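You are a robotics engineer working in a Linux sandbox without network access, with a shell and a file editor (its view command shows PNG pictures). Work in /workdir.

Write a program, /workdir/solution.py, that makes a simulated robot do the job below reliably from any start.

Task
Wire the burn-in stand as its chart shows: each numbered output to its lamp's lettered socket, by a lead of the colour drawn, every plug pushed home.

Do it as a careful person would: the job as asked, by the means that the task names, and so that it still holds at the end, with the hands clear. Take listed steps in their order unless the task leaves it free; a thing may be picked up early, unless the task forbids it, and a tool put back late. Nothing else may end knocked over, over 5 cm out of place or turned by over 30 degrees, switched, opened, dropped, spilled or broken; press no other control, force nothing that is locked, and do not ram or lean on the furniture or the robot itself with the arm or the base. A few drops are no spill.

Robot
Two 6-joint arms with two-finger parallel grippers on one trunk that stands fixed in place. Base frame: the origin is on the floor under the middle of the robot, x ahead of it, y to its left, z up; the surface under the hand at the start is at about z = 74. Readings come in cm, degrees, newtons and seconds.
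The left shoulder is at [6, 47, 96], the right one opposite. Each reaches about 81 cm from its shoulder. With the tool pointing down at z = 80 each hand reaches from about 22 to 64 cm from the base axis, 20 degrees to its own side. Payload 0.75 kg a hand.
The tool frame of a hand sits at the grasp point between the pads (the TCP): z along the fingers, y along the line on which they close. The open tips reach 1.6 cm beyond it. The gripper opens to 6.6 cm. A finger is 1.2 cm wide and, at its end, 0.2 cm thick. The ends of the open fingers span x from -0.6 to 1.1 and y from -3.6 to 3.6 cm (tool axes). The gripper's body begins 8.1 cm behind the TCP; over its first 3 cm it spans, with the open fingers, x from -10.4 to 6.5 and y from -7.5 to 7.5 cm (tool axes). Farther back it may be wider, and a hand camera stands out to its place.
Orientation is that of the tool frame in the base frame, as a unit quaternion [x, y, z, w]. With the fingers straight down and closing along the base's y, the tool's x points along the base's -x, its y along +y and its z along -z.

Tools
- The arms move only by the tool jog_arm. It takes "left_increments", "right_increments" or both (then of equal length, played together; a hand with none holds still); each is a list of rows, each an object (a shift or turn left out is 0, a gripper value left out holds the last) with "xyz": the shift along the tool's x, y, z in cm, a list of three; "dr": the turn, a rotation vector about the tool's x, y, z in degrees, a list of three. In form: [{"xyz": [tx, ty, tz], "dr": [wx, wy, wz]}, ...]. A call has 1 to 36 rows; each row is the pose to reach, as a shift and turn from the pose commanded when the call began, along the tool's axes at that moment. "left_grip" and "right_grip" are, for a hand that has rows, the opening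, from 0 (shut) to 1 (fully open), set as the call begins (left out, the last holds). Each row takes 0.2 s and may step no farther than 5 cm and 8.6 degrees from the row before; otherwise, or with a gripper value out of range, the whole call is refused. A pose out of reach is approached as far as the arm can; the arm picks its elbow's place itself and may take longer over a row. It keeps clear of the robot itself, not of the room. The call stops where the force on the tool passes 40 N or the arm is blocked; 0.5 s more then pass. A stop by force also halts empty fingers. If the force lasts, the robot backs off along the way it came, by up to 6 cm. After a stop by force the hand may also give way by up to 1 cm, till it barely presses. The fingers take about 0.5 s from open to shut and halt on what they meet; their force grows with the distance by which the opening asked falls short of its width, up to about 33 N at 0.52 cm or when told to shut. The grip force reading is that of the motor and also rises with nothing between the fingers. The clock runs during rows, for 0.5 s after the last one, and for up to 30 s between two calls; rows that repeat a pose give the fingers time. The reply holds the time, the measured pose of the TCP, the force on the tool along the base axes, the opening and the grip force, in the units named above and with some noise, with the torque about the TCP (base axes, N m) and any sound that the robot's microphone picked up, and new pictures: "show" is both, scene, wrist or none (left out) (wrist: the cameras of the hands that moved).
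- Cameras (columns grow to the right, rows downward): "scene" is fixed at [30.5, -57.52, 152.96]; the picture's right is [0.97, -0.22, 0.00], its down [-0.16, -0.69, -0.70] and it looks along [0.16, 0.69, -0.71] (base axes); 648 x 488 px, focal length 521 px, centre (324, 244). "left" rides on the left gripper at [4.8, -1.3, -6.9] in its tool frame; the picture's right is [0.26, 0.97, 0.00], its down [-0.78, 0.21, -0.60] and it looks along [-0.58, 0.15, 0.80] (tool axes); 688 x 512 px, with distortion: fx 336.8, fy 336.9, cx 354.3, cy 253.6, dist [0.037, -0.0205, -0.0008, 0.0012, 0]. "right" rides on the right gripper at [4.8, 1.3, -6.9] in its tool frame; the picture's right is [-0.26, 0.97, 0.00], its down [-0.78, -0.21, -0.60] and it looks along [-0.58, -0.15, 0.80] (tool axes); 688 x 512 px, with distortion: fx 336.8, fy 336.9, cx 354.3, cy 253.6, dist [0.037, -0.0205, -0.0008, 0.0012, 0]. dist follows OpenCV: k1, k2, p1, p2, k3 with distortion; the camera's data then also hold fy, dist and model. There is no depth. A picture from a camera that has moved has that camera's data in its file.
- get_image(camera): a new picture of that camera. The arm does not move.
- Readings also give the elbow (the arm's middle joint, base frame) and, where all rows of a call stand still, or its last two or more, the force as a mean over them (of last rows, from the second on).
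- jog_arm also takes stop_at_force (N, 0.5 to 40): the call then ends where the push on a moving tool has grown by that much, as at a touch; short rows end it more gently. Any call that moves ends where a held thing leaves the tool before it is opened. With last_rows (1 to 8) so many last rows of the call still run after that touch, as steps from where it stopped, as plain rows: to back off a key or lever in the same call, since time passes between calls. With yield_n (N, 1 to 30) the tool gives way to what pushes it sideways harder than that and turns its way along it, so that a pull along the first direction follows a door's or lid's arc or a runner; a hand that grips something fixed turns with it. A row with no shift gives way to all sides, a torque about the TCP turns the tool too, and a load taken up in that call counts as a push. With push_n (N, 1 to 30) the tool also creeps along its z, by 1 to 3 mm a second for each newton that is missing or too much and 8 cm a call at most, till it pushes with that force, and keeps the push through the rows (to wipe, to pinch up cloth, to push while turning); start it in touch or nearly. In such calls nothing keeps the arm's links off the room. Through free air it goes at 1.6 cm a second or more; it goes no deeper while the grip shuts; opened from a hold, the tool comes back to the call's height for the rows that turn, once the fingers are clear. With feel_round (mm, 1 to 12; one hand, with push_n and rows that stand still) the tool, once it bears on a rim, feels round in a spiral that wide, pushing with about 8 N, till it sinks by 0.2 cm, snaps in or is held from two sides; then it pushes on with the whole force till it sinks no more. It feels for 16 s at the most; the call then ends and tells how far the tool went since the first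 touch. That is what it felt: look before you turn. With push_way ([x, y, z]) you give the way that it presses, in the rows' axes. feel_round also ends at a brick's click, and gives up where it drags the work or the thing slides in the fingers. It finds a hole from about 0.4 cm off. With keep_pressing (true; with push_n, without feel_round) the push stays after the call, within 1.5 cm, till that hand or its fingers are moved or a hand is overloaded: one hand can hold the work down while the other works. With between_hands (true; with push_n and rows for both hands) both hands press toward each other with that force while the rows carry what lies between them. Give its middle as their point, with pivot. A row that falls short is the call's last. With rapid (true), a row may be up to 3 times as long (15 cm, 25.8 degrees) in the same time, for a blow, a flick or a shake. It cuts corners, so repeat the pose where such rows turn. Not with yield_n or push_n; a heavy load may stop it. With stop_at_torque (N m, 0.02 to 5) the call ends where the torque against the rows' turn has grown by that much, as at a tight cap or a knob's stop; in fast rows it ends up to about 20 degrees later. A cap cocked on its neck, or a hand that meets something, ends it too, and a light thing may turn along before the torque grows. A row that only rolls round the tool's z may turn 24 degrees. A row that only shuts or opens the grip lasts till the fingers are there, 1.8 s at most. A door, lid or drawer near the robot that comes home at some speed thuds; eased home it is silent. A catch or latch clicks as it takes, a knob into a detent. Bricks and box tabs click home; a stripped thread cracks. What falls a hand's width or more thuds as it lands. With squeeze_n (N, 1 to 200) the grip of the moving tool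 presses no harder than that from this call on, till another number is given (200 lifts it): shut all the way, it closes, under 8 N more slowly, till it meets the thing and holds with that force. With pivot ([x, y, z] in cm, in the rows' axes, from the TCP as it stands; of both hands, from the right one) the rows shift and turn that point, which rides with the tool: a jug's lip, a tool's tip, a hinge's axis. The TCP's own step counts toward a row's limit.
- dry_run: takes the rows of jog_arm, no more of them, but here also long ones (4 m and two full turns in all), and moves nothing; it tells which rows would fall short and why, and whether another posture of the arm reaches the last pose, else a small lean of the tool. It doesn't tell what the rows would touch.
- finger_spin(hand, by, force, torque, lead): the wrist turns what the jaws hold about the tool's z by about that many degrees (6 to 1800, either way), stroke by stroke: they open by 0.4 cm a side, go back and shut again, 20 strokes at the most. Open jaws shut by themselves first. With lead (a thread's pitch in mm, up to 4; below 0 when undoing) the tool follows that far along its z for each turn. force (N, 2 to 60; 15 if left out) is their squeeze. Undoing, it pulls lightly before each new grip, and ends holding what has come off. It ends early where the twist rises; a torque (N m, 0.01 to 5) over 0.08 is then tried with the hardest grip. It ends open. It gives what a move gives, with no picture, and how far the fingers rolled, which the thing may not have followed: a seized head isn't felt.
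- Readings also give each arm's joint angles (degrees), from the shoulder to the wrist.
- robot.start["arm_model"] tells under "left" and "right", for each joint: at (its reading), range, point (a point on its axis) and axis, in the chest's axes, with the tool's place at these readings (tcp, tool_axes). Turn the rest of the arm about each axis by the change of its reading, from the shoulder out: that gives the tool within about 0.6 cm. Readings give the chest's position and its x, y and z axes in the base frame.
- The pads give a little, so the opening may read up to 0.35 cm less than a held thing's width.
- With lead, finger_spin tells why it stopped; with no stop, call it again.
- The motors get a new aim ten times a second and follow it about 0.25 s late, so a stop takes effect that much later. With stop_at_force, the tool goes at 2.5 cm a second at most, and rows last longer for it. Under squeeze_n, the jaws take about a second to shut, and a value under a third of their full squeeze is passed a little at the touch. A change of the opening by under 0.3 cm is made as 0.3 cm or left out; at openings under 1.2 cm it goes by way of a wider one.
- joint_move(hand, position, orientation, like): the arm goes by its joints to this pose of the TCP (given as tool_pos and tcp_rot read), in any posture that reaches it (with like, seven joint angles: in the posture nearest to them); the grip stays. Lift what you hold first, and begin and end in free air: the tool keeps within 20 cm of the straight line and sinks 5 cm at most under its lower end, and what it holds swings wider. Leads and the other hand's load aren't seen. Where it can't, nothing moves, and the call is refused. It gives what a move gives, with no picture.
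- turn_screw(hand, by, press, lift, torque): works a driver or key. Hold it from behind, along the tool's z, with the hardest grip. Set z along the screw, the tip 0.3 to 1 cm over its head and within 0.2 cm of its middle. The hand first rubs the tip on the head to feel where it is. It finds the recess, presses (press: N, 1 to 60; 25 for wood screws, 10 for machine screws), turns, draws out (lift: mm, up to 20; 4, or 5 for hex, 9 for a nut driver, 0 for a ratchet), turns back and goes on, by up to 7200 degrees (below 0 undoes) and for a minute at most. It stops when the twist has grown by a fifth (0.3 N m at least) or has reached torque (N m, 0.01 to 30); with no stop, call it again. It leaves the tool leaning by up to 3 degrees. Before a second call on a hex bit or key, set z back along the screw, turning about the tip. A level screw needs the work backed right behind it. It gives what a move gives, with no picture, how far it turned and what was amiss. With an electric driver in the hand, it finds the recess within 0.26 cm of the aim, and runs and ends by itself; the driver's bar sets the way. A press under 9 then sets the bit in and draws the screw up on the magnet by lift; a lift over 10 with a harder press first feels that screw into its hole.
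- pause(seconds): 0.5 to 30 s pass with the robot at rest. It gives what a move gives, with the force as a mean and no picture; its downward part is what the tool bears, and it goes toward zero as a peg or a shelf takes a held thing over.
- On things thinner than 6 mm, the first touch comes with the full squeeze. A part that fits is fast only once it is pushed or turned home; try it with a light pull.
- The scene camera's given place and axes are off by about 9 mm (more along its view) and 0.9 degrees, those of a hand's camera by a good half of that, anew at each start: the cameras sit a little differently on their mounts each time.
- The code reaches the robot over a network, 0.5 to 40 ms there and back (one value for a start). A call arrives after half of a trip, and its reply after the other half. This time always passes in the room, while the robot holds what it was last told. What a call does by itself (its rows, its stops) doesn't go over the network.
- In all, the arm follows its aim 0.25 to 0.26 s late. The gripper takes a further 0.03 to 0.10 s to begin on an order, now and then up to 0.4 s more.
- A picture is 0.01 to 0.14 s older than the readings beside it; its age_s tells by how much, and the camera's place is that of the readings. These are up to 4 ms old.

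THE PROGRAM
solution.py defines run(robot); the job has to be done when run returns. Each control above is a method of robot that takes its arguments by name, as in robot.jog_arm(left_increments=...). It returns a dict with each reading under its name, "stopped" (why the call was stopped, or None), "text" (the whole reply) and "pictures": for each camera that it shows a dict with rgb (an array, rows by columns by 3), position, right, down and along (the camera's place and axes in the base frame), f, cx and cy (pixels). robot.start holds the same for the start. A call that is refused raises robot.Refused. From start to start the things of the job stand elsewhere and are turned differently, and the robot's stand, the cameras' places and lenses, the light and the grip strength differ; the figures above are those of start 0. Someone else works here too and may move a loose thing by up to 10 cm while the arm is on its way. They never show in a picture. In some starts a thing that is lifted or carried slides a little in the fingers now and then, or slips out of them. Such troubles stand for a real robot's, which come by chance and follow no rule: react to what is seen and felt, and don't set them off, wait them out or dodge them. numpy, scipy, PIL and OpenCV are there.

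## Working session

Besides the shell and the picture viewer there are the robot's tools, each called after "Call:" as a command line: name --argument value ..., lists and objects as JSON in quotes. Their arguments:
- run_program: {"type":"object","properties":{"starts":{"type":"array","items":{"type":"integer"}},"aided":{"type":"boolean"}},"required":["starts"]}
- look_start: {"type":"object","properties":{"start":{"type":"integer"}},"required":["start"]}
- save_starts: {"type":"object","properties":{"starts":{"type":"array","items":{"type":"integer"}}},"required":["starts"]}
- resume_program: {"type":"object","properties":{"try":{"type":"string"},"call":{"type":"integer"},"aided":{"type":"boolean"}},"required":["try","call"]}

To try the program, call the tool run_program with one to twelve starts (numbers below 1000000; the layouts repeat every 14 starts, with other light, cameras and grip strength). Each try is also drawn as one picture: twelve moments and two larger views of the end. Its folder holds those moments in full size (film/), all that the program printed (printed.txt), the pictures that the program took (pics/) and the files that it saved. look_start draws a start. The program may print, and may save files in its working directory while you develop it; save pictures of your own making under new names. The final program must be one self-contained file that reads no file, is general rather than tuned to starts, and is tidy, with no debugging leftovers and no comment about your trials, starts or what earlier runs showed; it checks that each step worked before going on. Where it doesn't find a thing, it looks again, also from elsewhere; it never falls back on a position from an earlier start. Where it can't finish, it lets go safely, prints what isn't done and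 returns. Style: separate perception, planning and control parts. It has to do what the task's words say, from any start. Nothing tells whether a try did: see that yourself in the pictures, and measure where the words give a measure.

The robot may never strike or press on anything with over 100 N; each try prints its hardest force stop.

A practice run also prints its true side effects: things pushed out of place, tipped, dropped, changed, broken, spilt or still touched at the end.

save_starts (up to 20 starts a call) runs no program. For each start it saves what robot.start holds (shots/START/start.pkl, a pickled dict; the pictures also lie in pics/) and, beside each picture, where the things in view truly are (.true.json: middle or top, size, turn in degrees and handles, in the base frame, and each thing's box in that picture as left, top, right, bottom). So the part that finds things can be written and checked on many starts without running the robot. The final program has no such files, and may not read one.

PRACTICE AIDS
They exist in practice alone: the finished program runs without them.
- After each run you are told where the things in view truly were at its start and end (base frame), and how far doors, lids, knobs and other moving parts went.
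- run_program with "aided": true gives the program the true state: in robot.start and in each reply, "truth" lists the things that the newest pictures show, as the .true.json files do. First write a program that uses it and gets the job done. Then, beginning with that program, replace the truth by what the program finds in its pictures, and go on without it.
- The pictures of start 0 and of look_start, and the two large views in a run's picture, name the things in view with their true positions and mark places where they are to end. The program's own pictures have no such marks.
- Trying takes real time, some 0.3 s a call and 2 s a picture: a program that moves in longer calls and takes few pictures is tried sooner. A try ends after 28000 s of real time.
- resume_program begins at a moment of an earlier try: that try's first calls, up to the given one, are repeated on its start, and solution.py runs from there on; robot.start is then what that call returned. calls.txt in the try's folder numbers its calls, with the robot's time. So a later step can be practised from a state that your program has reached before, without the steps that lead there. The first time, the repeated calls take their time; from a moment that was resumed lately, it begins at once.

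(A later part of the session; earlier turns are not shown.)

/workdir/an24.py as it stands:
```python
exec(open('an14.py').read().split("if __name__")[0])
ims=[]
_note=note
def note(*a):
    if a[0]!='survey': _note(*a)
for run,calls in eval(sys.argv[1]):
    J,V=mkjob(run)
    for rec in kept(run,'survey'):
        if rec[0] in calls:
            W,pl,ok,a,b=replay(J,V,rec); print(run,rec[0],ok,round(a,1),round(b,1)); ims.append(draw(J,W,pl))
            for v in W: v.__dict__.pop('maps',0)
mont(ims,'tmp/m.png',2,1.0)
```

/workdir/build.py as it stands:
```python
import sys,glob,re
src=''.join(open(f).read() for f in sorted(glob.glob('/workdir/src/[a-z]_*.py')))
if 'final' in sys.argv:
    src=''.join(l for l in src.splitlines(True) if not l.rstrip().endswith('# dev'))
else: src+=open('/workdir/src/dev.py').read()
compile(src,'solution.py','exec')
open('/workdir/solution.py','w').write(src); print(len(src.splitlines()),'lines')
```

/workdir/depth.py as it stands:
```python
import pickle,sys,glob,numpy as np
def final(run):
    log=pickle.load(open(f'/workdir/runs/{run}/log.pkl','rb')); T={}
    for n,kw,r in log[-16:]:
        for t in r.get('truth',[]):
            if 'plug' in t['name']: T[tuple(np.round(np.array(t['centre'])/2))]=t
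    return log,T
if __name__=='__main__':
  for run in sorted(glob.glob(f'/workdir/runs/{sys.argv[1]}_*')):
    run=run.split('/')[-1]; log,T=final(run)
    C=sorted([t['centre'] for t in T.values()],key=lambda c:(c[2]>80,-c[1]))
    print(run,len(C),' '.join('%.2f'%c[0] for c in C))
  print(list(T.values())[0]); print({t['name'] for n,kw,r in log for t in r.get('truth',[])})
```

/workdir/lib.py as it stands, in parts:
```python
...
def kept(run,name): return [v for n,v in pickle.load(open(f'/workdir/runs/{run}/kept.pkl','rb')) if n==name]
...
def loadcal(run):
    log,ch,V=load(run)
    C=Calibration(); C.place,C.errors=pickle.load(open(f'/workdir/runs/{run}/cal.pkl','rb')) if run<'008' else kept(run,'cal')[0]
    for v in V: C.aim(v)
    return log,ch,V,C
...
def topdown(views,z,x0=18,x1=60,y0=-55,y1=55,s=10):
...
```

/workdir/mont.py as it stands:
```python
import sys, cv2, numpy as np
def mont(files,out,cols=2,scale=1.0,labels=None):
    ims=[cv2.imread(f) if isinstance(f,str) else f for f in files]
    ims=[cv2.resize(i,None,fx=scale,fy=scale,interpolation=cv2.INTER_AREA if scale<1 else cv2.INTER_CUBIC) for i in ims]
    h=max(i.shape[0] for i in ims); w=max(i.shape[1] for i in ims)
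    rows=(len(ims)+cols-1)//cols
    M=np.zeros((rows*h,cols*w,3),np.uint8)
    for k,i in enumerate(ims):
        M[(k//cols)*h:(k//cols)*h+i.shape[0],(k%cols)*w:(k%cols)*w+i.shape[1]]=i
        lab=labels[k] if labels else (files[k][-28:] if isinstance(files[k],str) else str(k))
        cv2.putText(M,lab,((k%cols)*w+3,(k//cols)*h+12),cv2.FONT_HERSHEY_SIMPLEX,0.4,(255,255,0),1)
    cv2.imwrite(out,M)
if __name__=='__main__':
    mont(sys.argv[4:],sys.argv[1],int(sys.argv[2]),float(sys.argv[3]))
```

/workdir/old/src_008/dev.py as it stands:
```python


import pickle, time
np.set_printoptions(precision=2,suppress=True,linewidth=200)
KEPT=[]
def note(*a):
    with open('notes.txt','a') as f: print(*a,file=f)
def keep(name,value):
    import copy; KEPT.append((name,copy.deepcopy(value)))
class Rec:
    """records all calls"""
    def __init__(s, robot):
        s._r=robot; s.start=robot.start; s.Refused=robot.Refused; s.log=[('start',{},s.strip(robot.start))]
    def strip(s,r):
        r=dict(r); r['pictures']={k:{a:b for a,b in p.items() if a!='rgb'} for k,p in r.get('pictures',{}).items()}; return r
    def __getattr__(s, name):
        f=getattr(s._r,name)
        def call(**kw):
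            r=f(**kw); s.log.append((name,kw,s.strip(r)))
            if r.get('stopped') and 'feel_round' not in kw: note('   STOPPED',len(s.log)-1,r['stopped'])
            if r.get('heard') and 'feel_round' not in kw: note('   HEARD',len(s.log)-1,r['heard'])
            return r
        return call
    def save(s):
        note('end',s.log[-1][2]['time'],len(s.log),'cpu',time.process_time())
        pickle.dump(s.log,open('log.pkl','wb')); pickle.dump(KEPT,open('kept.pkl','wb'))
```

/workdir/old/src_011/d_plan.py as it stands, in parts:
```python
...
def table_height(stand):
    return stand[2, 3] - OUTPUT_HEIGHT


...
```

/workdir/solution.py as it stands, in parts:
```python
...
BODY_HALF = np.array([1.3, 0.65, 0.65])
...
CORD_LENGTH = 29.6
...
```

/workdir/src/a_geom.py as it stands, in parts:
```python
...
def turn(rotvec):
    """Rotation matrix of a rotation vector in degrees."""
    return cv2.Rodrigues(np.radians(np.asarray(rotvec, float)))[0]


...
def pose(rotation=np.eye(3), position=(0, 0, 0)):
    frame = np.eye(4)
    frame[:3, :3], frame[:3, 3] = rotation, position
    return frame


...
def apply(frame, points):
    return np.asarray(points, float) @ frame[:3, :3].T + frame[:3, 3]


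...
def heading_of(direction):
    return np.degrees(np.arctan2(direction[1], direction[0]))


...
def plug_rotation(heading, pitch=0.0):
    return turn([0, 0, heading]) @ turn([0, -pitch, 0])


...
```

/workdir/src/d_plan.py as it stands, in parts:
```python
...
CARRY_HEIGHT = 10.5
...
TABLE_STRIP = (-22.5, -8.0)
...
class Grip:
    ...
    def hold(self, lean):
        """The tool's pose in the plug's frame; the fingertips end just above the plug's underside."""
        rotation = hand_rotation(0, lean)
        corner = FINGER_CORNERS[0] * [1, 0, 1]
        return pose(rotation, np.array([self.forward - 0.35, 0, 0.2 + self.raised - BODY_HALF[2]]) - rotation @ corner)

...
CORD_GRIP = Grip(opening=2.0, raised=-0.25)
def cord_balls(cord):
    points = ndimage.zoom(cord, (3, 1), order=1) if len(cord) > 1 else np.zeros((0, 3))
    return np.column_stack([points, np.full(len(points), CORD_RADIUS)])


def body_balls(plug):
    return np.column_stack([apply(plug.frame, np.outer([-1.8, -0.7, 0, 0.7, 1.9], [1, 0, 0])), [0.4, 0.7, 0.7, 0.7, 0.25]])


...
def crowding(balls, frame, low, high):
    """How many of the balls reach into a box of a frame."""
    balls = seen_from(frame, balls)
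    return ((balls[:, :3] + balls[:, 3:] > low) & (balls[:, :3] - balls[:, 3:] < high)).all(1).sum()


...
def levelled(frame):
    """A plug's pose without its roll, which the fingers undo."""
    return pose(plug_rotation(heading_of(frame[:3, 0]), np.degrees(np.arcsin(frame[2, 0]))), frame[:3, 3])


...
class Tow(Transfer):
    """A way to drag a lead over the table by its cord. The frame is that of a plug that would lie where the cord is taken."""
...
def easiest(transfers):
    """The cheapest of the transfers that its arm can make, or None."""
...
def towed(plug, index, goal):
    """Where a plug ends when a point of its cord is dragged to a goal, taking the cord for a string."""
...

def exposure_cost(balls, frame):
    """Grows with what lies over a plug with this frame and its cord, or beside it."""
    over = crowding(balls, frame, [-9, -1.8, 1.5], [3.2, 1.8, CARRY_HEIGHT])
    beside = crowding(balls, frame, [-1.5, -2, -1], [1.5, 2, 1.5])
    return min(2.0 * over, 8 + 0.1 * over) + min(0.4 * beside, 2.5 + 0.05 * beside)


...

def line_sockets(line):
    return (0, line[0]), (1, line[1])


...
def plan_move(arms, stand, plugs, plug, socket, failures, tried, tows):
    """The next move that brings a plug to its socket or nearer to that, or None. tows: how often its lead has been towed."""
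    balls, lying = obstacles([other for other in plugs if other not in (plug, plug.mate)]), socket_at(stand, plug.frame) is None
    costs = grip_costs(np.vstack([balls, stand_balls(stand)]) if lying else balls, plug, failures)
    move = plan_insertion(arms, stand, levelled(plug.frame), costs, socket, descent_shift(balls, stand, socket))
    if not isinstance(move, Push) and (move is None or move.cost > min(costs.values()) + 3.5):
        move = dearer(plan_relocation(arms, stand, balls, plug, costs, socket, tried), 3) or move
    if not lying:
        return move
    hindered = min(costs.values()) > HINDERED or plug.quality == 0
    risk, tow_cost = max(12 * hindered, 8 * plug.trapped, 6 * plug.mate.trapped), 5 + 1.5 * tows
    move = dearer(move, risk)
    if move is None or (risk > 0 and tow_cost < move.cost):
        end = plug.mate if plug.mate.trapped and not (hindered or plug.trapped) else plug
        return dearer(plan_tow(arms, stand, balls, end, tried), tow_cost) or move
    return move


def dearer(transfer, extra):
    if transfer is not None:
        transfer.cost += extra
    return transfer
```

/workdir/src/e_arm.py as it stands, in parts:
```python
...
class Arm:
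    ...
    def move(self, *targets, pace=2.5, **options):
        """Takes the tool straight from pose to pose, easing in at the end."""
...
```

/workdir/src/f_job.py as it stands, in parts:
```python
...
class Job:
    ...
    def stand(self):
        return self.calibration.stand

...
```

```bash
cd /workdir && python3 - <<'EOF'
p='src/d_plan.py'; s=open(p).read()
a=s.index("def exposure_cost("); b=s.index("def line_sockets(")
s=s[:a]+'''def exposure_cost(balls, stand, frame):
    """Grows with what lies over a plug with this frame and its cord, with how far under it the plug is, and with what lies beside it."""
    over = crowding(balls, frame, [-9, -1.8, 1.5], [3.2, 1.8, CARRY_HEIGHT])
    beside = crowding(balls, frame, [-1.5, -2, -1], [1.5, 2, 1.5])
    depth = max(0, frame[0, 3] - stand[0, 3] + 17)
    return min(2.0 * over, 5 + 0.6 * depth) + min(0.4 * beside, 2.5 + 0.05 * beside) + 0.01 * abs(heading_of(frame[:3, 0]))


def plan_tow(arms, stand, balls, plug, tried):
    """A way to drag a lead by its cord so that its loose plugs come to lie in the clear, or None."""
    cord, last, options = plug.cord, len(plug.cord) - 1, []
    ends = [end for end in (plug, plug.mate) if end.socket is None]
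    for index in range(3, last - 2, 2):
        spot = cord[index] * [1, 1, 0] + [0, 0, max(cord[index, 2] - 0.4, table_height(stand)) + BODY_HALF[2]]
        frame = pose(plug_rotation(heading_of(cord[index - 1] - cord[index + 1])), spot)
        around = np.vstack([balls, cord_balls(cord[:max(index - 3, 0)]), cord_balls(cord[index + 4:]), body_balls(plug), body_balls(plug.mate)])
        if crowding(around, frame, [-1.0, -1.5, -1], [1.2, 1.5, CARRY_HEIGHT]) or spot[0] > stand[0, 3] - 3:
            continue
        for bearing, distance in itertools.product(range(0, 360, 30), (4, 6, 8, 10, 13)):
            goal = spot + distance * plug_rotation(bearing)[:, 0]
            goal[2] = table_height(stand) + BODY_HALF[2]
            slack = CORD_LENGTH * (last - index) / last - np.linalg.norm(goal - plug.mate.tail)
            if not TABLE_STRIP[0] < goal[0] - stand[0, 3] < TABLE_STRIP[1] or (plug.mate.socket is not None and slack < 2.5):
                continue
            frames = [towed(end, index if end is plug else last - index, goal) for end in ends]
            swept = crowding(balls, pose(plug_rotation(bearing), goal), [-distance, -1.8, 0], [1.5, 1.8, CARRY_HEIGHT])
            risk = (0.7 * (spot[2] - goal[2]) + min(1.5 * swept, 7 + 0.1 * swept) + 5 * np.allclose(frames[0], levelled(plug.frame))
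                    + 3 * sum(np.linalg.norm(spot - old) < 2.5 for old in tried))
            cost = (risk + 0.12 * distance + 0.015 * abs(bearing - 180) + sum(exposure_cost(balls, stand, lying) for lying in frames)
                    + 3 * (len(frames) == 2 and np.linalg.norm((frames[0] - frames[1])[:3, 3]) < 3.5))
            options.append((cost, risk, frame, pose(frame[:3, :3], goal)))
    for _, risk, frame, goal in sorted(options, key=lambda option: option[0])[:80]:
        holds = [(0.1 * abs(lean - 8), pose(turn([0, 0, sense])) @ CORD_GRIP.hold(lean)) for sense in (0, 180) for lean in (8, 20, -10)]
        tow = easiest([Tow(stand, frame, arm, CORD_GRIP, hold, [goal], cost) for cost, hold in holds for arm in arms])
        if tow is not None and tow.cost < 2.5:
            note("  tow", round(_, 1), round(risk, 1), frame[:3, 3], goal[:3, 3])  # dev
            tow.cost = 1.5 * risk
            return tow
    return None


'''+s[b:]
old='''        return dearer(plan_tow(arms, stand, balls, end, tried), tow_cost) or move
    return move
'''
assert old in s
s=s.replace(old,'''        tow = dearer(plan_tow(arms, stand, balls, end, tried), tow_cost)
        if move is None or (tow is not None and tow.cost < move.cost):
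            return tow
    return move
''')
open(p,'w').write(s)
EOF
python3 an24.py "(('011_start2',(117,403,581)),('011_start7',(576,1131,1355)))" 2>&1 | cut -c1-200
```

```text
  tow 4.9 1.2 [38.47 38.94 76.3 ] [42.47 45.87 74.59]
 option (1, 0, 1) [43.13 29.26 74.83] -15 (0, 1) cost -10.0 ('Tow', None, np.float64(6.8))
011_start2 117 False 17.6 0.1
  tow 11.6 0.0 [33.72 29.23 74.59] [28.72 20.57 74.59]
 option (2, 1, 1) [45.91 17.67 74.67] -56 (0, 2) cost 0.3 ('Tow', None, np.float64(5.0))
  tow 11.6 0.0 [33.72 29.23 74.59] [28.72 20.57 74.59]
 option (2, 1, 1) [46.71 31.98 74.71] -34 (1, 1) cost 1.3 ('Tow', None, np.float64(5.0))
  tow 10.8 0.0 [ 37.32 -22.29  74.59] [ 29.32 -22.29  74.59]
 option (7, 6, 1) [ 43.19 -20.58  74.62] 15 (0, 7) cost 1.8 ('Tow', None, np.float64(5.0))
  tow 11.3 0.0 [ 35.78 -18.15  74.59] [ 31.78 -18.15  74.59]
 option (7, 6, 1) [ 41.56 -16.39  74.62] 18 (1, 6) cost 2.8 ('Tow', None, np.float64(5.0))
 option (5, 4, 0) [45.34  8.86 74.69] -12 (0, 5) cost 4.2 ('Transfer', (0, 5), np.float64(1.5))
 option (4, 3, 1) [39.4  -3.51 74.67] 16 (1, 3) cost 4.9 ('Transfer', None, np.float64(3.4))
011_start2 403 False 16.7 1.4
  tow 10.7 0.0 [ 37.39 -22.24  74.59] [ 29.39 -22.24  74.59]
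 option (7, 6, 1) [ 43.18 -20.58  74.61] 15 (0, 7) cost 1.8 ('Tow', None, np.float64(5.0))
  tow 11.2 0.0 [ 35.78 -18.15  74.59] [ 31.78 -18.15  74.59]
 option (7, 6, 1) [ 41.55 -16.38  74.63] 18 (1, 6) cost 2.8 ('Tow', None, np.float64(5.0))
 option (5, 4, 0) [45.36  8.85 74.68] -12 (0, 5) cost 4.2 ('Transfer', (0, 5), np.float64(1.5))
 option (4, 3, 1) [39.4  -3.51 74.68] 16 (1, 3) cost 4.9 ('Transfer', None, np.float64(3.4))
011_start2 581 False 15.8 0.9
  tow 0.9 0.0 [34.61 41.42 74.75] [28.61 41.42 74.75]
 option (0, 2, 0) [41.49 39.73 74.87] -14 (1, 2) cost 1.0 ('Tow', None, np.float64(5.0))
  tow 1.3 0.0 [37.32 -2.97 74.8 ] [29.32 -2.97 74.75]
 option (4, 3, 1) [43.81 -5.56 74.85] -22 (1, 3) cost 1.9 ('Tow', None, np.float64(5.0))
011_start7 576 False 10.9 0.7
  tow 17.2 10.0 [39.71 26.01 77.1 ] [39.71 13.01 74.75]
 option (0, 2, 0) [39.44 38.07 75.03] 98 (0, 0) cost -10 ('Transfer', (0, 0), np.float64(16.4))
 option (3, 5, 0) [33.91 26.37 74.86] -27 (1, 5) cost 1.9 ('Transfer', None, np.float64(4.1))
011_start7 1131 True 4.8 0.3
 option (3, 5, 0) [33.92 26.37 74.85] -27 (1, 5) cost 1.9 ('Transfer', None, np.float64(4.0))
011_start7 1355 True 4.3 0.2
```

View /workdir/tmp/m.png

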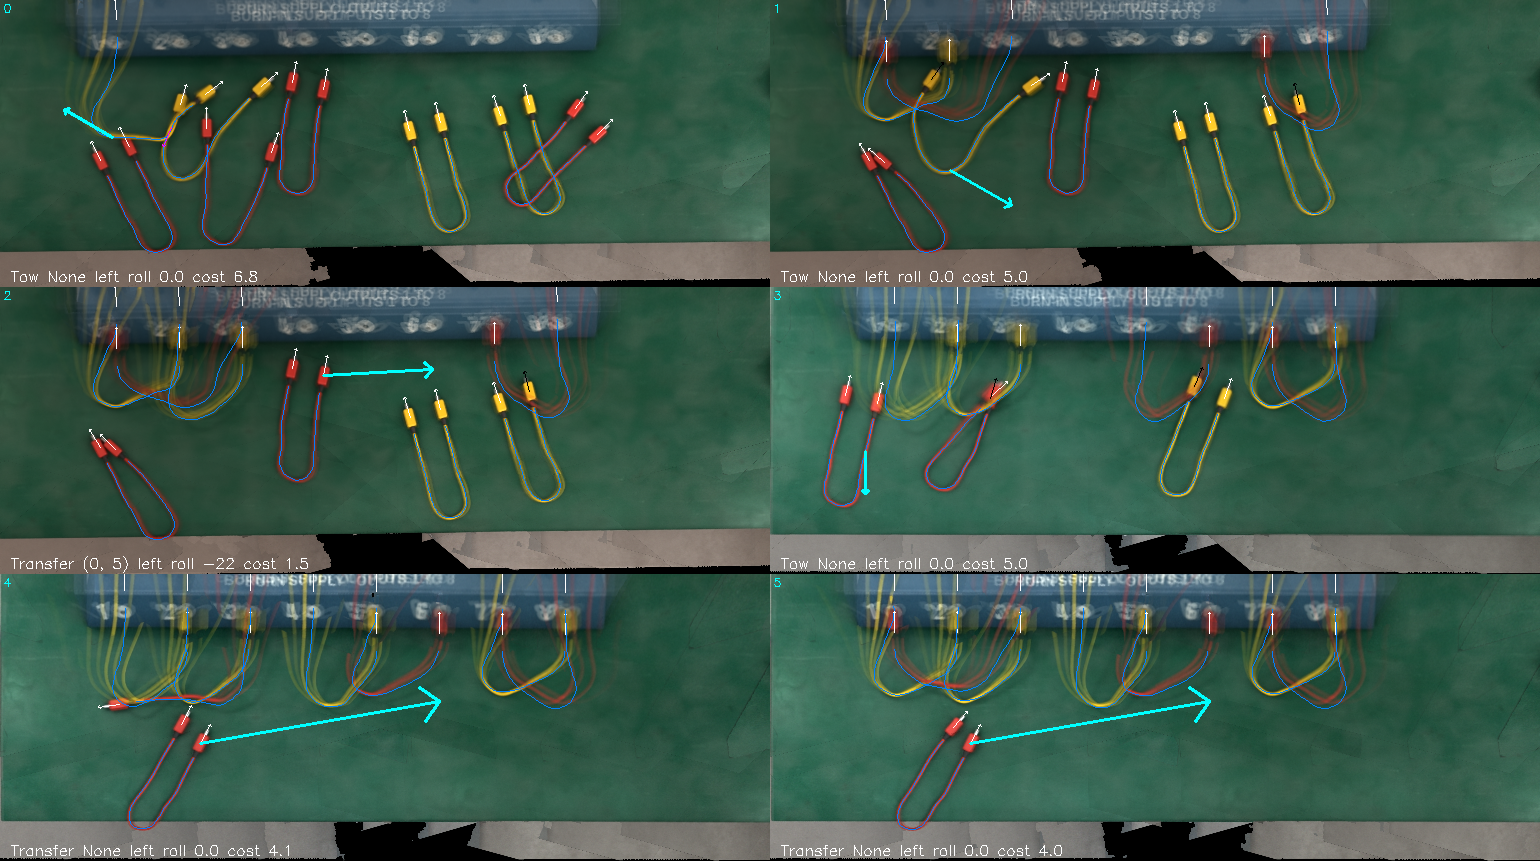

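```bash
cd /workdir && python3 build.py && python3 -c "import solution" && rm -rf old/src_012 && cp -r src old/src_012
```

```text
1884 lines
```

Call:
run_program --starts '[2,3,4,7,8,9,10,11,12,13]' --aided true

```text
start 2: the program ran to its end; ended at 2848 s after 1048 calls; force stops 0; side effects: none; picture: runs/012_start2/film.png
truly, at the start (base frame, cm): red lead middle [27.9, 20.6, 74.6]; red plug middle [37.5, 20.4, 74.8], turned -103.0 degrees; red plug middle [36.0, 15.8, 74.6], turned -107.0 degrees; yellow lead middle [34.3, 26.0, 74.4]; yellow plug middle [42.5, 31.1, 74.6], turned -70.0 degrees; yellow plug middle [43.6, 26.6, 74.6], turned -72.0 degrees; yellow lead middle [32.7, -21.8, 74.3]; yellow plug middle [40.7, -16.9, 74.6], turned -73.0 degrees; yellow plug middle [42.3, -21.2, 74.6], turned -77.0 degrees; red lead middle [27.8, 34.3, 74.3]; red plug middle [35.1, 40.3, 74.6], turned -65.0 degrees; red plug middle [37.1, 36.2, 74.6], turned -65.0 degrees; yellow lead middle [36.2, 20.3, 74.4]; yellow plug middle [45.4, 21.4, 74.7], turned -99.0 degrees; yellow plug middle [45.4, 16.8, 74.6], turned -98.0 degrees; red lead middle [36.3, 12.0, 74.3]
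truly, at the end (base frame, cm): red lead middle [44.7, 0.5, 78.9]; red plug middle [49.2, 10.7, 77.0], turned -90.0 degrees; red plug middle [55.2, -7.2, 82.8], turned -90.0 degrees; yellow lead middle [45.1, 35.9, 77.4]; yellow plug middle [55.2, 37.8, 82.8], turned -91.0 degrees; yellow plug middle [49.2, 28.8, 77.0], turned -90.0 degrees; yellow lead middle [43.9, -18.7, 78.9]; yellow plug middle [55.2, -16.2, 82.8], turned -90.0 degrees; yellow plug middle [49.2, -25.2, 77.0], turned -90.0 degrees; red lead middle [45.2, 27.1, 78.1]; red plug middle [49.2, 37.7, 77.0], turned -89.0 degrees; red plug middle [55.2, 19.8, 82.8], turned -90.0 degrees; yellow lead middle [45.0, 27.5, 77.4]; yellow plug middle [55.2, 28.8, 82.8], turned -91.0 degrees; yellow plug middle [49.1, 19.8, 77.0], turned -93.0 degrees; red lead middle [44.7, -0.1, 77.5]

start 3: the program ran to its end; ended at 3993 s after 1293 calls; force stops 0; side effects: none; picture: runs/012_start3/film.png
truly, at the start (base frame, cm): red lead middle [33.3, 16.0, 74.4]; red plug middle [40.4, 22.3, 74.6], turned -63.0 degrees; red plug middle [42.6, 18.3, 74.6], turned -62.0 degrees; yellow lead middle [29.1, 33.6, 74.3]; yellow plug middle [38.3, 31.4, 74.6], turned -117.0 degrees; yellow plug middle [36.2, 27.3, 74.6], turned -117.0 degrees; yellow lead middle [30.5, -16.2, 74.5]; yellow plug middle [40.0, -15.9, 74.6], turned -104.0 degrees; yellow plug middle [38.8, -21.2, 74.8], turned -109.0 degrees; red lead middle [26.6, 42.1, 74.3]; red plug middle [36.2, 41.8, 74.6], turned -106.0 degrees; red plug middle [34.9, 37.4, 74.6], turned -106.0 degrees; yellow lead middle [33.1, 11.9, 74.4]; yellow plug middle [42.3, 13.7, 74.7], turned -94.0 degrees; yellow plug middle [42.3, 9.1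, 74.6], turned -93.0 degrees; red lead middle [27.5, -0.9, 74.5]
truly, at the end (base frame, cm): red lead middle [44.7, 0.4, 79.7]; red plug middle [55.2, -7.3, 82.8], turned 90.0 degrees; red plug middle [49.2, 10.7, 77.0], turned 91.0 degrees; yellow lead middle [44.9, 36.4, 78.1]; yellow plug middle [55.1, 37.8, 82.9], turned -90.0 degrees; yellow plug middle [49.2, 28.8, 77.0], turned -90.0 degrees; yellow lead middle [45.1, -17.7, 77.4]; yellow plug middle [55.2, -16.2, 82.8], turned -91.0 degrees; yellow plug middle [49.2, -25.2, 76.9], turned -91.0 degrees; red lead middle [44.8, 27.4, 78.8]; red plug middle [49.1, 37.7, 77.1], turned -90.0 degrees; red plug middle [55.2, 19.8, 82.8], turned -90.0 degrees; yellow lead middle [45.0, 27.3, 77.3]; yellow plug middle [55.2, 28.8, 82.8], turned -91.0 degrees; yellow plug middle [49.1, 19.8, 77.0], turned -92.0 degrees; red lead middle [45.2, -2.4, 80.6]

start 4: the program ran to its end; ended at 2296 s after 887 calls; force stops 0; side effects: none; picture: runs/012_start4/film.png
truly, at the start (base frame, cm): red lead middle [28.1, 23.9, 74.3]; red plug middle [37.6, 23.2, 74.6], turned -108.0 degrees; red plug middle [36.2, 18.9, 74.6], turned -108.0 degrees; yellow lead middle [33.3, 29.8, 74.3]; yellow plug middle [41.9, 34.0, 74.6], turned -78.0 degrees; yellow plug middle [42.8, 29.5, 74.6], turned -78.0 degrees; yellow lead middle [32.0, -18.5, 74.3]; yellow plug middle [41.1, -15.7, 74.6], turned -87.0 degrees; yellow plug middle [41.3, -20.3, 74.6], turned -87.0 degrees; red lead middle [34.6, 37.2, 74.3]; red plug middle [42.3, 42.8, 74.6], turned -68.0 degrees; red plug middle [44.0, 38.5, 74.6], turned -68.0 degrees; yellow lead middle [35.9, 9.3, 74.3]; yellow plug middle [44.2, 13.3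, 74.6], turned -73.0 degrees; yellow plug middle [45.6, 8.9, 74.6], turned -73.0 degrees; red lead middle [27.7, 4.2, 74.4]
truly, at the end (base frame, cm): red lead middle [44.8, 0.4, 78.9]; red plug middle [49.2, 10.7, 77.0], turned -90.0 degrees; red plug middle [55.2, -7.3, 82.8], turned -90.0 degrees; yellow lead middle [45.0, 36.3, 77.5]; yellow plug middle [55.1, 37.8, 82.8], turned -91.0 degrees; yellow plug middle [49.2, 28.8, 77.0], turned -92.0 degrees; yellow lead middle [45.4, -17.7, 77.5]; yellow plug middle [55.1, -16.2, 82.9], turned -90.0 degrees; yellow plug middle [49.2, -25.2, 77.0], turned -90.0 degrees; red lead middle [45.1, 27.1, 78.5]; red plug middle [49.2, 37.7, 77.0], turned -75.0 degrees; red plug middle [55.2, 19.8, 82.8], turned -90.0 degrees; yellow lead middle [44.5, 27.5, 78.8]; yellow plug middle [55.1, 28.8, 82.8], turned -90.0 degrees; yellow plug middle [49.2, 19.8, 77.0], turned -90.0 degrees; red lead middle [44.9, 0.3, 77.5]

start 7: the program ran to its end; ended at 3247 s after 1172 calls; force stops 0; side effects: none; picture: runs/012_start7/film.png
truly, at the start (base frame, cm): red lead middle [29.3, 23.5, 74.4]; red plug middle [38.4, 20.7, 74.6], turned -122.0 degrees; red plug middle [36.0, 16.6, 74.7], turned -124.0 degrees; yellow lead middle [32.7, 33.5, 74.3]; yellow plug middle [42.2, 32.8, 74.6], turned -108.0 degrees; yellow plug middle [40.7, 28.4, 74.6], turned -108.0 degrees; yellow lead middle [28.3, -22.3, 74.3]; yellow plug middle [36.5, -17.4, 74.6], turned -73.0 degrees; yellow plug middle [37.8, -21.8, 74.6], turned -73.0 degrees; red lead middle [32.5, 44.7, 74.3]; red plug middle [42.1, 44.8, 74.6], turned -103.0 degrees; red plug middle [41.0, 40.3, 74.6], turned -103.0 degrees; yellow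 lead middle [34.0, 16.0, 74.3]; yellow plug middle [43.4, 15.1, 74.6], turned -112.0 degrees; yellow plug middle [41.9, 10.7, 74.6], turned -110.0 degrees; red lead middle [31.5, 5.1, 74.3]
truly, at the end (base frame, cm): red lead middle [44.9, 27.5, 79.3]; red plug middle [55.2, 19.7, 82.8], turned 91.0 degrees; red plug middle [49.2, 37.7, 77.0], turned 168.0 degrees; yellow lead middle [44.8, 36.3, 77.9]; yellow plug middle [55.1, 37.8, 82.9], turned -91.0 degrees; yellow plug middle [49.1, 28.7, 77.0], turned -90.0 degrees; yellow lead middle [45.3, -17.7, 77.7]; yellow plug middle [55.1, -16.3, 82.9], turned -89.0 degrees; yellow plug middle [49.2, -25.2, 77.0], turned -91.0 degrees; red lead middle [45.6, 0.1, 78.1]; red plug middle [49.2, 10.7, 77.0], turned -100.0 degrees; red plug middle [55.2, -7.2, 82.8], turned -90.0 degrees; yellow lead middle [44.2, 26.5, 78.1]; yellow plug middle [55.2, 28.7, 82.8], turned -90.0 degrees; yellow plug middle [49.1, 19.7, 77.0], turned -90.0 degrees; red lead middle [45.2, 0.8, 77.9]

start 8: the program ran to its end; ended at 2910 s after 1063 calls; force stops 0; side effects: none; picture: runs/012_start8/film.png
truly, at the start (base frame, cm): red lead middle [29.5, -3.1, 74.3]; red plug middle [36.9, 2.8, 74.6], turned -65.0 degrees; red plug middle [38.8, -1.3, 74.6], turned -65.0 degrees; yellow lead middle [36.6, 8.2, 74.3]; yellow plug middle [44.3, 13.8, 74.6], turned -68.0 degrees; yellow plug middle [46.0, 9.5, 74.6], turned -68.0 degrees; yellow lead middle [27.4, -40.5, 74.4]; yellow plug middle [35.5, -35.7, 74.6], turned -70.0 degrees; yellow plug middle [36.3, -38.1, 74.6], turned -62.0 degrees; red lead middle [34.9, 22.2, 74.3]; red plug middle [44.0, 25.1, 74.6], turned -86.0 degrees; red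 plug middle [44.3, 20.5, 74.6], turned -86.0 degrees; yellow lead middle [32.2, -9.3, 74.3]; yellow plug middle [41.3, -6.5, 74.6], turned -87.0 degrees; yellow plug middle [41.5, -11.1, 74.6], turned -87.0 degrees; red lead middle [36.9, -18.6, 74.3]
truly, at the end (base frame, cm): red lead middle [45.3, -20.1, 77.9]; red plug middle [49.2, -9.3, 77.0], turned -90.0 degrees; red plug middle [55.1, -27.2, 82.8], turned -93.0 degrees; yellow lead middle [44.5, 16.3, 78.3]; yellow plug middle [55.1, 17.8, 82.8], turned -91.0 degrees; yellow plug middle [49.1, 8.8, 77.0], turned -91.0 degrees; yellow lead middle [46.5, -38.0, 81.0]; yellow plug middle [55.1, -36.2, 82.9], turned 90.0 degrees; yellow plug middle [49.1, -45.3, 77.0], turned 91.0 degrees; red lead middle [45.4, 7.5, 77.8]; red plug middle [49.1, 17.7, 77.1], turned -72.0 degrees; red plug middle [55.1, -0.2, 82.8], turned -93.0 degrees; yellow lead middle [44.0, 6.5, 78.9]; yellow plug middle [55.1, 8.7, 82.8], turned -89.0 degrees; yellow plug middle [49.1, -0.3, 77.0], turned -89.0 degrees; red lead middle [45.3, -19.6, 77.3]

start 9: the program ran to its end; ended at 2998 s after 965 calls; force stops 0; side effects: none; picture: runs/012_start9/film.png
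truly, at the start (base frame, cm): red lead middle [24.2, 14.9, 74.3]; red plug middle [32.9, 18.7, 74.6], turned -80.0 degrees; red plug middle [33.7, 14.2, 74.6], turned -80.0 degrees; yellow lead middle [26.7, 30.8, 74.3]; yellow plug middle [36.1, 29.3, 74.6], turned -113.0 degrees; yellow plug middle [34.3, 25.0, 74.6], turned -113.0 degrees; yellow lead middle [31.8, -26.3, 74.3]; yellow plug middle [39.6, -20.9, 74.6], turned -70.0 degrees; yellow plug middle [41.2, -25.2, 74.6], turned -70.0 degrees; red lead middle [30.6, 41.8, 74.3]; red plug middle [40.0, 43.8, 74.6], turned -93.0 degrees; red plug middle [39.8, 39.2, 74.6], turned -93.0 degrees; yellow lead middle [25.7, 8.4, 74.3]; yellow plug middle [35.2, 8.9, 74.6], turned -101.0 degrees; yellow plug middle [34.4, 4.4, 74.6], turned -101.0 degrees; red lead middle [24.8, -2.3, 74.3]
truly, at the end (base frame, cm): red lead middle [39.7, -4.5, 79.0]; red plug middle [44.2, 5.8, 77.0], turned -90.0 degrees; red plug middle [50.2, -12.2, 82.8], turned -89.0 degrees; yellow lead middle [40.2, 30.0, 78.1]; yellow plug middle [50.1, 32.8, 82.7], turned -90.0 degrees; yellow plug middle [44.1, 23.7, 77.0], turned -89.0 degrees; yellow lead middle [40.5, -22.7, 77.6]; yellow plug middle [50.2, -21.3, 82.8], turned -89.0 degrees; yellow plug middle [44.2, -30.2, 77.0], turned -90.0 degrees; red lead middle [40.6, 22.6, 77.7]; red plug middle [44.1, 32.8, 77.0], turned -83.0 degrees; red plug middle [50.2, 14.8, 82.8], turned -90.0 degrees; yellow lead middle [38.9, 21.4, 79.0]; yellow plug middle [50.2, 23.8, 82.8], turned -90.0 degrees; yellow plug middle [44.2, 14.7, 77.0], turned -89.0 degrees; red lead middle [24.9, -2.3, 74.3]
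Not done: the red lead from output 6 to socket E.

start 10: the program ran to its end; ended at 2275 s after 896 calls; force stops 0; side effects: none; picture: runs/012_start10/film.png
truly, at the start (base frame, cm): red lead middle [31.0, 19.9, 74.3]; red plug middle [39.9, 23.4, 74.6], turned -82.0 degrees; red plug middle [40.5, 18.9, 74.6], turned -82.0 degrees; yellow lead middle [31.0, 33.7, 74.3]; yellow plug middle [40.5, 33.1, 74.6], turned -108.0 degrees; yellow plug middle [39.1, 28.7, 74.6], turned -108.0 degrees; yellow lead middle [26.7, -14.9, 74.3]; yellow plug middle [36.1, -16.5, 74.6], turned -114.0 degrees; yellow plug middle [34.2, -20.7, 74.6], turned -114.0 degrees; red lead middle [29.2, 43.7, 74.3]; red plug middle [38.8, 43.6, 74.6], turned -105.0 degrees; red plug middle [37.6, 39.2, 74.6], turned -105.0 degrees; yellow lead middle [34.2, 9.6, 74.3]; yellow plug middle [43.1, 12.9, 74.6], turned -84.0 degrees; yellow plug middle [43.6, 8.3, 74.6], turned -84.0 degrees; red lead middle [29.1, -1.2, 74.3]
truly, at the end (base frame, cm): red lead middle [44.8, 0.4, 79.0]; red plug middle [49.2, 10.7, 77.0], turned -90.0 degrees; red plug middle [55.2, -7.3, 82.8], turned -90.0 degrees; yellow lead middle [46.3, 34.8, 79.3]; yellow plug middle [55.2, 37.8, 82.8], turned -90.0 degrees; yellow plug middle [49.2, 28.7, 77.0], turned -90.0 degrees; yellow lead middle [45.1, -17.8, 77.5]; yellow plug middle [55.2, -16.2, 82.8], turned -90.0 degrees; yellow plug middle [49.2, -25.2, 77.0], turned -90.0 degrees; red lead middle [45.2, 27.0, 78.5]; red plug middle [49.1, 37.7, 77.1], turned -16.0 degrees; red plug middle [55.2, 19.8, 82.8], turned -90.0 degrees; yellow lead middle [44.4, 27.3, 78.8]; yellow plug middle [55.2, 28.7, 82.8],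 turned -90.0 degrees; yellow plug middle [49.2, 19.8, 77.0], turned -91.0 degrees; red lead middle [44.8, 0.2, 77.5]

start 11: the program ran to its end; ended at 2797 s after 1042 calls; force stops 0; side effects: none; picture: runs/012_start11/film.png
truly, at the start (base frame, cm): red lead middle [32.1, -0.3, 74.3]; red plug middle [41.4, 1.7, 74.6], turned -92.0 degrees; red plug middle [41.2, -2.9, 74.6], turned -92.0 degrees; yellow lead middle [36.1, 14.3, 74.3]; yellow plug middle [45.6, 12.8, 74.6], turned -116.0 degrees; yellow plug middle [43.6, 8.7, 74.6], turned -116.0 degrees; yellow lead middle [27.7, -43.3, 74.3]; yellow plug middle [34.2, -36.4, 74.6], turned -58.0 degrees; yellow plug middle [36.7, -40.3, 74.6], turned -58.0 degrees; red lead middle [28.4, 23.4, 74.3]; red plug middle [37.8, 22.4, 74.6], turned -110.0 degrees; red plug middle [36.3, 18.1, 74.6], turned -110.0 degrees; yellow lead middle [34.3, -6.6, 74.3]; yellow plug middle [43.9, -7.0, 74.6], turned -106.0 degrees; yellow plug middle [42.6, -11.4, 74.6], turned -106.0 degrees; red lead middle [30.1, -16.2, 74.3]
truly, at the end (base frame, cm): red lead middle [44.9, -19.6, 78.6]; red plug middle [49.2, -9.3, 77.0], turned -90.0 degrees; red plug middle [55.2, -27.2, 82.8], turned -90.0 degrees; yellow lead middle [44.8, 16.2, 77.7]; yellow plug middle [55.2, 17.8, 82.8], turned -92.0 degrees; yellow plug middle [49.2, 8.8, 77.0], turned -90.0 degrees; yellow lead middle [45.3, -37.7, 77.4]; yellow plug middle [55.1, -36.2, 82.8], turned -90.0 degrees; yellow plug middle [49.2, -45.2, 77.0], turned -90.0 degrees; red lead middle [44.8, 7.6, 78.8]; red plug middle [49.2, 17.7, 77.0], turned -89.0 degrees; red plug middle [55.2, -0.2, 82.8], turned -90.0 degrees; yellow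 lead middle [44.5, 7.3, 79.3]; yellow plug middle [55.2, 8.7, 82.8], turned -90.0 degrees; yellow plug middle [49.2, -0.3, 77.0], turned -90.0 degrees; red lead middle [45.3, -18.5, 78.9]

start 12: the program ran to its end; ended at 3511 s after 1222 calls; force stops 0; side effects: none; picture: runs/012_start12/film.png
truly, at the start (base frame, cm): red lead middle [26.0, 21.3, 74.5]; red plug middle [35.4, 19.4, 74.7], turned -116.0 degrees; red plug middle [33.3, 15.2, 74.6], turned -116.0 degrees; yellow lead middle [29.9, 24.2, 74.3]; yellow plug middle [37.9, 29.2, 74.6], turned -74.0 degrees; yellow plug middle [39.5, 24.9, 74.6], turned -72.0 degrees; yellow lead middle [27.7, -23.5, 74.3]; yellow plug middle [36.3, -19.3, 74.6], turned -78.0 degrees; yellow plug middle [37.2, -23.8, 74.6], turned -78.0 degrees; red lead middle [30.5, 32.9, 74.3]; red plug middle [37.2, 39.7, 74.6], turned -59.0 degrees; red plug middle [39.6, 35.7, 74.6], turned -59.0 degrees; yellow lead middle [25.7, 8.6, 74.3]; yellow plug middle [35.3, 8.0, 74.6], turned -108.0 degrees; yellow plug middle [33.8, 3.6, 74.6], turned -108.0 degrees; red lead middle [27.7, -7.2, 74.3]
truly, at the end (base frame, cm): red lead middle [22.5, 17.8, 74.3]; red plug middle [30.7, 17.1, 74.6], turned -112.0 degrees; red plug middle [32.3, 15.3, 74.6], turned -96.0 degrees; yellow lead middle [40.0, 31.4, 77.6]; yellow plug middle [50.1, 32.8, 82.8], turned -92.0 degrees; yellow plug middle [44.2, 23.8, 77.0], turned -90.0 degrees; yellow lead middle [40.0, -22.8, 77.5]; yellow plug middle [50.1, -21.2, 82.8], turned -92.0 degrees; yellow plug middle [44.2, -30.2, 77.0], turned -90.0 degrees; red lead middle [39.6, 22.7, 79.5]; red plug middle [44.2, 32.8, 77.0], turned -90.0 degrees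; red plug middle [50.2, 14.8, 82.9], turned -90.0 degrees; yellow lead middle [39.1, 21.5, 78.6]; yellow plug middle [50.1, 23.7, 82.8], turned -89.0 degrees; yellow plug middle [44.2, 14.8, 77.1], turned -90.0 degrees; red lead middle [41.2, -4.6, 78.0]
Not done: the red lead from output 4 to socket F.

start 13: the program ran to its end; ended at 3465 s after 1347 calls; force stops 0; side effects: none; picture: runs/012_start13/film.png
truly, at the start (base frame, cm): red lead middle [33.8, 13.2, 74.3]; red plug middle [43.3, 12.3, 74.6], turned -110.0 degrees; red plug middle [41.8, 8.0, 74.6], turned -110.0 degrees; yellow lead middle [26.0, 24.3, 74.3]; yellow plug middle [35.1, 21.7, 74.6], turned -120.0 degrees; yellow plug middle [32.8, 17.7, 74.6], turned -120.0 degrees; yellow lead middle [35.3, -30.2, 74.3]; yellow plug middle [43.3, -25.0, 74.6], turned -71.0 degrees; yellow plug middle [44.8, -29.4, 74.6], turned -71.0 degrees; red lead middle [35.6, 38.2, 74.3]; red plug middle [45.0, 39.1, 74.6], turned -99.0 degrees; red plug middle [44.4, 34.6, 74.6], turned -99.0 degrees; yellow lead middle [28.5, 3.3, 74.4]; yellow plug middle [38.0, 2.5, 74.6], turned -109.0 degrees; yellow plug middle [36.5, -1.9, 74.7], turned -109.0 degrees; red lead middle [36.0, -2.3, 74.3]
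truly, at the end (base frame, cm): red lead middle [44.7, -9.5, 79.1]; red plug middle [49.2, 0.7, 77.0], turned -90.0 degrees; red plug middle [55.1, -17.3, 82.8], turned -89.0 degrees; yellow lead middle [44.5, 25.4, 77.5]; yellow plug middle [55.1, 27.8, 82.8], turned -91.0 degrees; yellow plug middle [48.9, 18.7, 76.8], turned -90.0 degrees; yellow lead middle [45.3, -27.6, 77.4]; yellow plug middle [55.1, -26.2, 82.8], turned -90.0 degrees; yellow plug middle [49.1, -35.2, 77.0], turned -91.0 degrees; red lead middle [44.9, 17.1, 78.8]; red plug middle [49.2, 27.7, 77.0], turned -39.0 degrees; red plug middle [55.2, 9.8, 82.8], turned -91.0 degrees; yellow lead middle [44.3, 16.5, 77.8]; yellow plug middle [55.1, 18.8, 82.7], turned -90.0 degrees; yellow plug middle [49.2, 9.8, 77.0], turned -91.0 degrees; red lead middle [45.0, -9.6, 77.7]
```

```bash
cd /workdir; for s in 9 12; do echo == $s; python3 short.py 012_start$s -q; done; python3 depth.py 012 | head -10
```

```text
== 9
   calibrated [45.29 0.95 77.05 -0.38] 0.51 [8, 13, 12, 9, 9, 9, 10, 8] 020 101 211 350 431 540 670 761
53 L10 y(34,25,0.1) h-23 (0, 1) l l28 r0 g0 c0.6
110 L10 y(37,29,0.2) h25 (1, 0) l l28 r0 g0 c0.0
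161 L76 y(41,-26,0.2) h22 (0, 7) r l28 r0 g0 c1.0
217 L76 y(40,-21,0.1) h29 (1, 6) r l28 r0 g0 c1.1
268 L02 r(40,39,0.1) h-3 (1, 2) l l28 r0 g0 c1.3
322 L02 r(40,37,0.4) h89 (0, 0) l l22 r0 g0 c1.2
374 L21 y(35,9,0.2) h-12 (1, 1) l l28 r0 g0 c0.0
425 L21 y(36,5,0.2) h-96 (0, 2) l l28 r0 g0 c0.0
477 L43 y(39,-10,0.2) h-11 (1, 3) r l35 r12 g0 c1.1
529 L43 y(39,-14,0.2) h-83 (0, 4) r l22 r0 g0 c0.4
580 L35 r(34,14,0.1) h9 REL 37,-13 h-30 l l38 r0 g0 c3.4
623 L35 r(33,13,0.2) h73 (0, 3) l l28 r0 g0 c0.2
675 L35 r(38,-12,0.2) h-44 (1, 5) r l28 r0 g0 c0.0
731 L67 r(37,-35,0.2) h21 REL 34,-16 h0 r l-0 r0 g0 c4.1
773 L67 r(34,-16,0.2) h17 (0, 6) r l28 r0 g0 c0.0
824 L67 r(37,-36,0.2) h-45 (1, 7) r l28 r0 g0 c0.0
S 965 28 14 of 14 r-1?inf r-5?inf
== 12
   calibrated [45.58 0.84 77.12 -0.65] 0.41 [9, 13, 11, 10, 11, 10, 12, 9] 020 101 211 350 431 540 670 761
38 L76 y(37,-24,0.2) h11 (0, 7) r l28 r0 g0 c0.0
75 L76 y(37,-20,0.3) h42 (1, 6) r l16 r0 g2 c1.9
113 L67 r(34,-30,0.2) h3 (0, 6) r l28 r0 g0 c0.0
150 L67 r(35,-34,0.0) h-51 (1, 7) r l28 r0 g0 c0.0
187 L10 y(40,24,0.1) h17 (0, 1) l l28 r0 g0 c0.0
224 L10 y(39,29,0.1) h4 (1, 0) l l28 r0 g0 c0.0
267 L21 y(35,8,0.3) h-19 (1, 1) l l28 r0 g0 c0.0
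321 L21 y(36,4,0.3) h-96 (0, 2) l l28 r0 g0 c0.0
359 L02 r(40,35,0.1) h29 TOW 31,30>26,27 h33 l l8 r0 gcord c5.0
386 L43 y(35,-11,0.3) h-15 (1, 3) r l35 r12 g0 c1.2
427 L43 y(35,-15,0.4) h-97 (0, 4) r l28 r0 g0 c0.0
   SETBACK the plug can't be pushed home as it is held 443
458 L43 y(38,1,0.6) h-37 (0, 4) l l35 r0 g0 c0.4
   SETBACK the fingers did not close on the plug alone 469
484 L43 y(38,1,0.6) h-40 (0, 4) l l28 r0 g2 c1.4
   SETBACK the fingers did not close on the plug alone 496
511 L54 r(37,-7,0.2) h15 (0, 5) r l28 r0 g0 c0.0
547 L54 r(37,-3,0.4) h41 (1, 4) r l28 r0 g0 c0.3
584 L43 y(38,1,0.6) h-41 TOW 34,4>30,4 h-70 l l8 r0 gcord c5.6
610 L43 y(32,1,0.5) h-85 (0, 4) l l28 r-12 g0 c0.6
652 L35 r(34,15,0.2) h-26 TOW 31,21>26,18 h-27 l l8 r0 gcord c5.0
694 L02 r(35,32,0.1) h32 TOW 32,30>26,27 h34 l l8 r0 gcord c6.5
735 L02 r(34,36,0.2) h19 (0, 0) l l22 r0 g0 c1.0
786 L02 r(34,25,0.2) h-53 TOW 31,28>27,28 h-58 l l8 r0 gcord c8.1
827 L02 r(29,25,0.3) h-82 (1, 2) l l22 r0 g0 c0.4
879 L35 r(33,15,0.3) h-10 TOW 30,17>26,17 h71 l l8 r0 gcord c16.0
950 L35 r(33,15,0.3) h-10 REL 35,-13 h-30 l l38 r0 g0 c19.4
   SETBACK something is in the way of the fingers 960
990 L35 r(33,15,0.3) h-10 REL 35,-13 h-30 l l38 r0 g1 c20.7
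   SETBACK the fingers did not close on the plug alone 1001
1091 L35 r(33,15,0.3) h-10 TOW 28,17>28,7 h116 l Fl0 r0 gcord c10.8
S 1222 28 14 of 14 r17?inf r15?inf
012_start10 12 49.10 49.20 49.20 49.20 49.20 49.20 55.20 55.20 55.20 55.20 55.20 55.20
012_start11 12 49.20 49.20 49.20 49.20 49.10 49.20 55.20 55.20 55.20 55.20 55.20 55.10
012_start12 14 44.20 44.20 30.70 32.30 44.20 44.20 44.20 44.20 50.10 50.10 50.20 50.20 50.10 50.20
012_start13 12 49.20 48.90 49.20 49.20 49.20 49.10 55.10 55.10 55.20 55.20 55.10 55.10
012_start2 11 49.20 49.20 49.10 49.20 49.20 55.20 55.20 55.20 55.20 55.20 55.20
012_start3 10 49.10 49.20 49.10 49.20 49.20 55.10 55.20 55.20 55.20 55.20
012_start4 10 49.20 49.20 49.20 49.20 49.20 55.10 55.10 55.20 55.20 55.10
012_start7 12 49.20 49.10 49.10 49.20 49.20 49.20 55.10 55.20 55.20 55.10 55.20 55.10
012_start8 12 49.10 49.10 49.10 49.20 49.20 49.10 55.10 55.10 55.10 55.10 55.10 55.10
012_start9 13 44.10 44.10 44.20 44.20 34.20 34.00 44.20 44.20 50.10 50.20 50.20 50.20 50.20
```

```bash
cd /workdir && grep -h "^survey" runs/012_start9/notes.txt | cut -c1-170 | sed -n '1,4p;$p'; python3 - <<'EOF'
exec(open('lib.py').read())
ims=[]
for run,k in (('012_start9',0),('012_start9',-1),('012_start12',0),('012_start12',-1)):
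    log,ch,V,C=loadcal(run); call,n,plugs=kept(run,'survey')[k]
    S=[v for v in V if v.call<call][-n:]
    im,px,G=topdown(S,74.3,x0=12,x1=52,y0=-45,y1=50,s=8)
    for c,F,q,sock,cord,doubt in plugs:
        cv2.arrowedLine(im,px(F[:3,3]),px(apply(F,[3,0,0])),(255,255,255) if cord is not None else (255,0,255),1)
        if cord is not None: cv2.polylines(im,[np.array([px(p) for p in cord])],False,(255,128,0),1)
    ims.append(im)
mont(ims,'tmp/m.png',2,1.0)
EOF
```

```text
survey 38 14 seated 0 of 0 loose  r43 r39 y29 y25 r18?139 r14?139 y9?133 y4?133 r-1?inf r-5?inf y-10 y-14 y-21 y-25 r-35 r-40 [] [] t 86.5
survey 53 28 seated 0 of 0 loose  r43 r39 y29 y25 r19 r14 y9 y4 r-1?inf r-5?inf y-10 y-14 y-21 y-25 r-35 r-40 [] [] t 143.9
survey 95 14 seated 1 of 1 loose  r43 r39 y29 r18?inf r14?inf y9?inf y4?inf r-1?inf r-5?inf y-10 y-14 y-21 y-25 r-35 r-40 [] [] t 248.9
survey 110 28 seated 1 of 1 loose  r43 r39 y29 r19c r14 y9 y4 r-1?inf r-5?inf y-10 y-14 y-21 y-25 r-35 r-40 [] [] t 305.5
survey 965 28 seated 14 of 14 loose  r-1?inf r-5?inf [] [] t 2980.8
```

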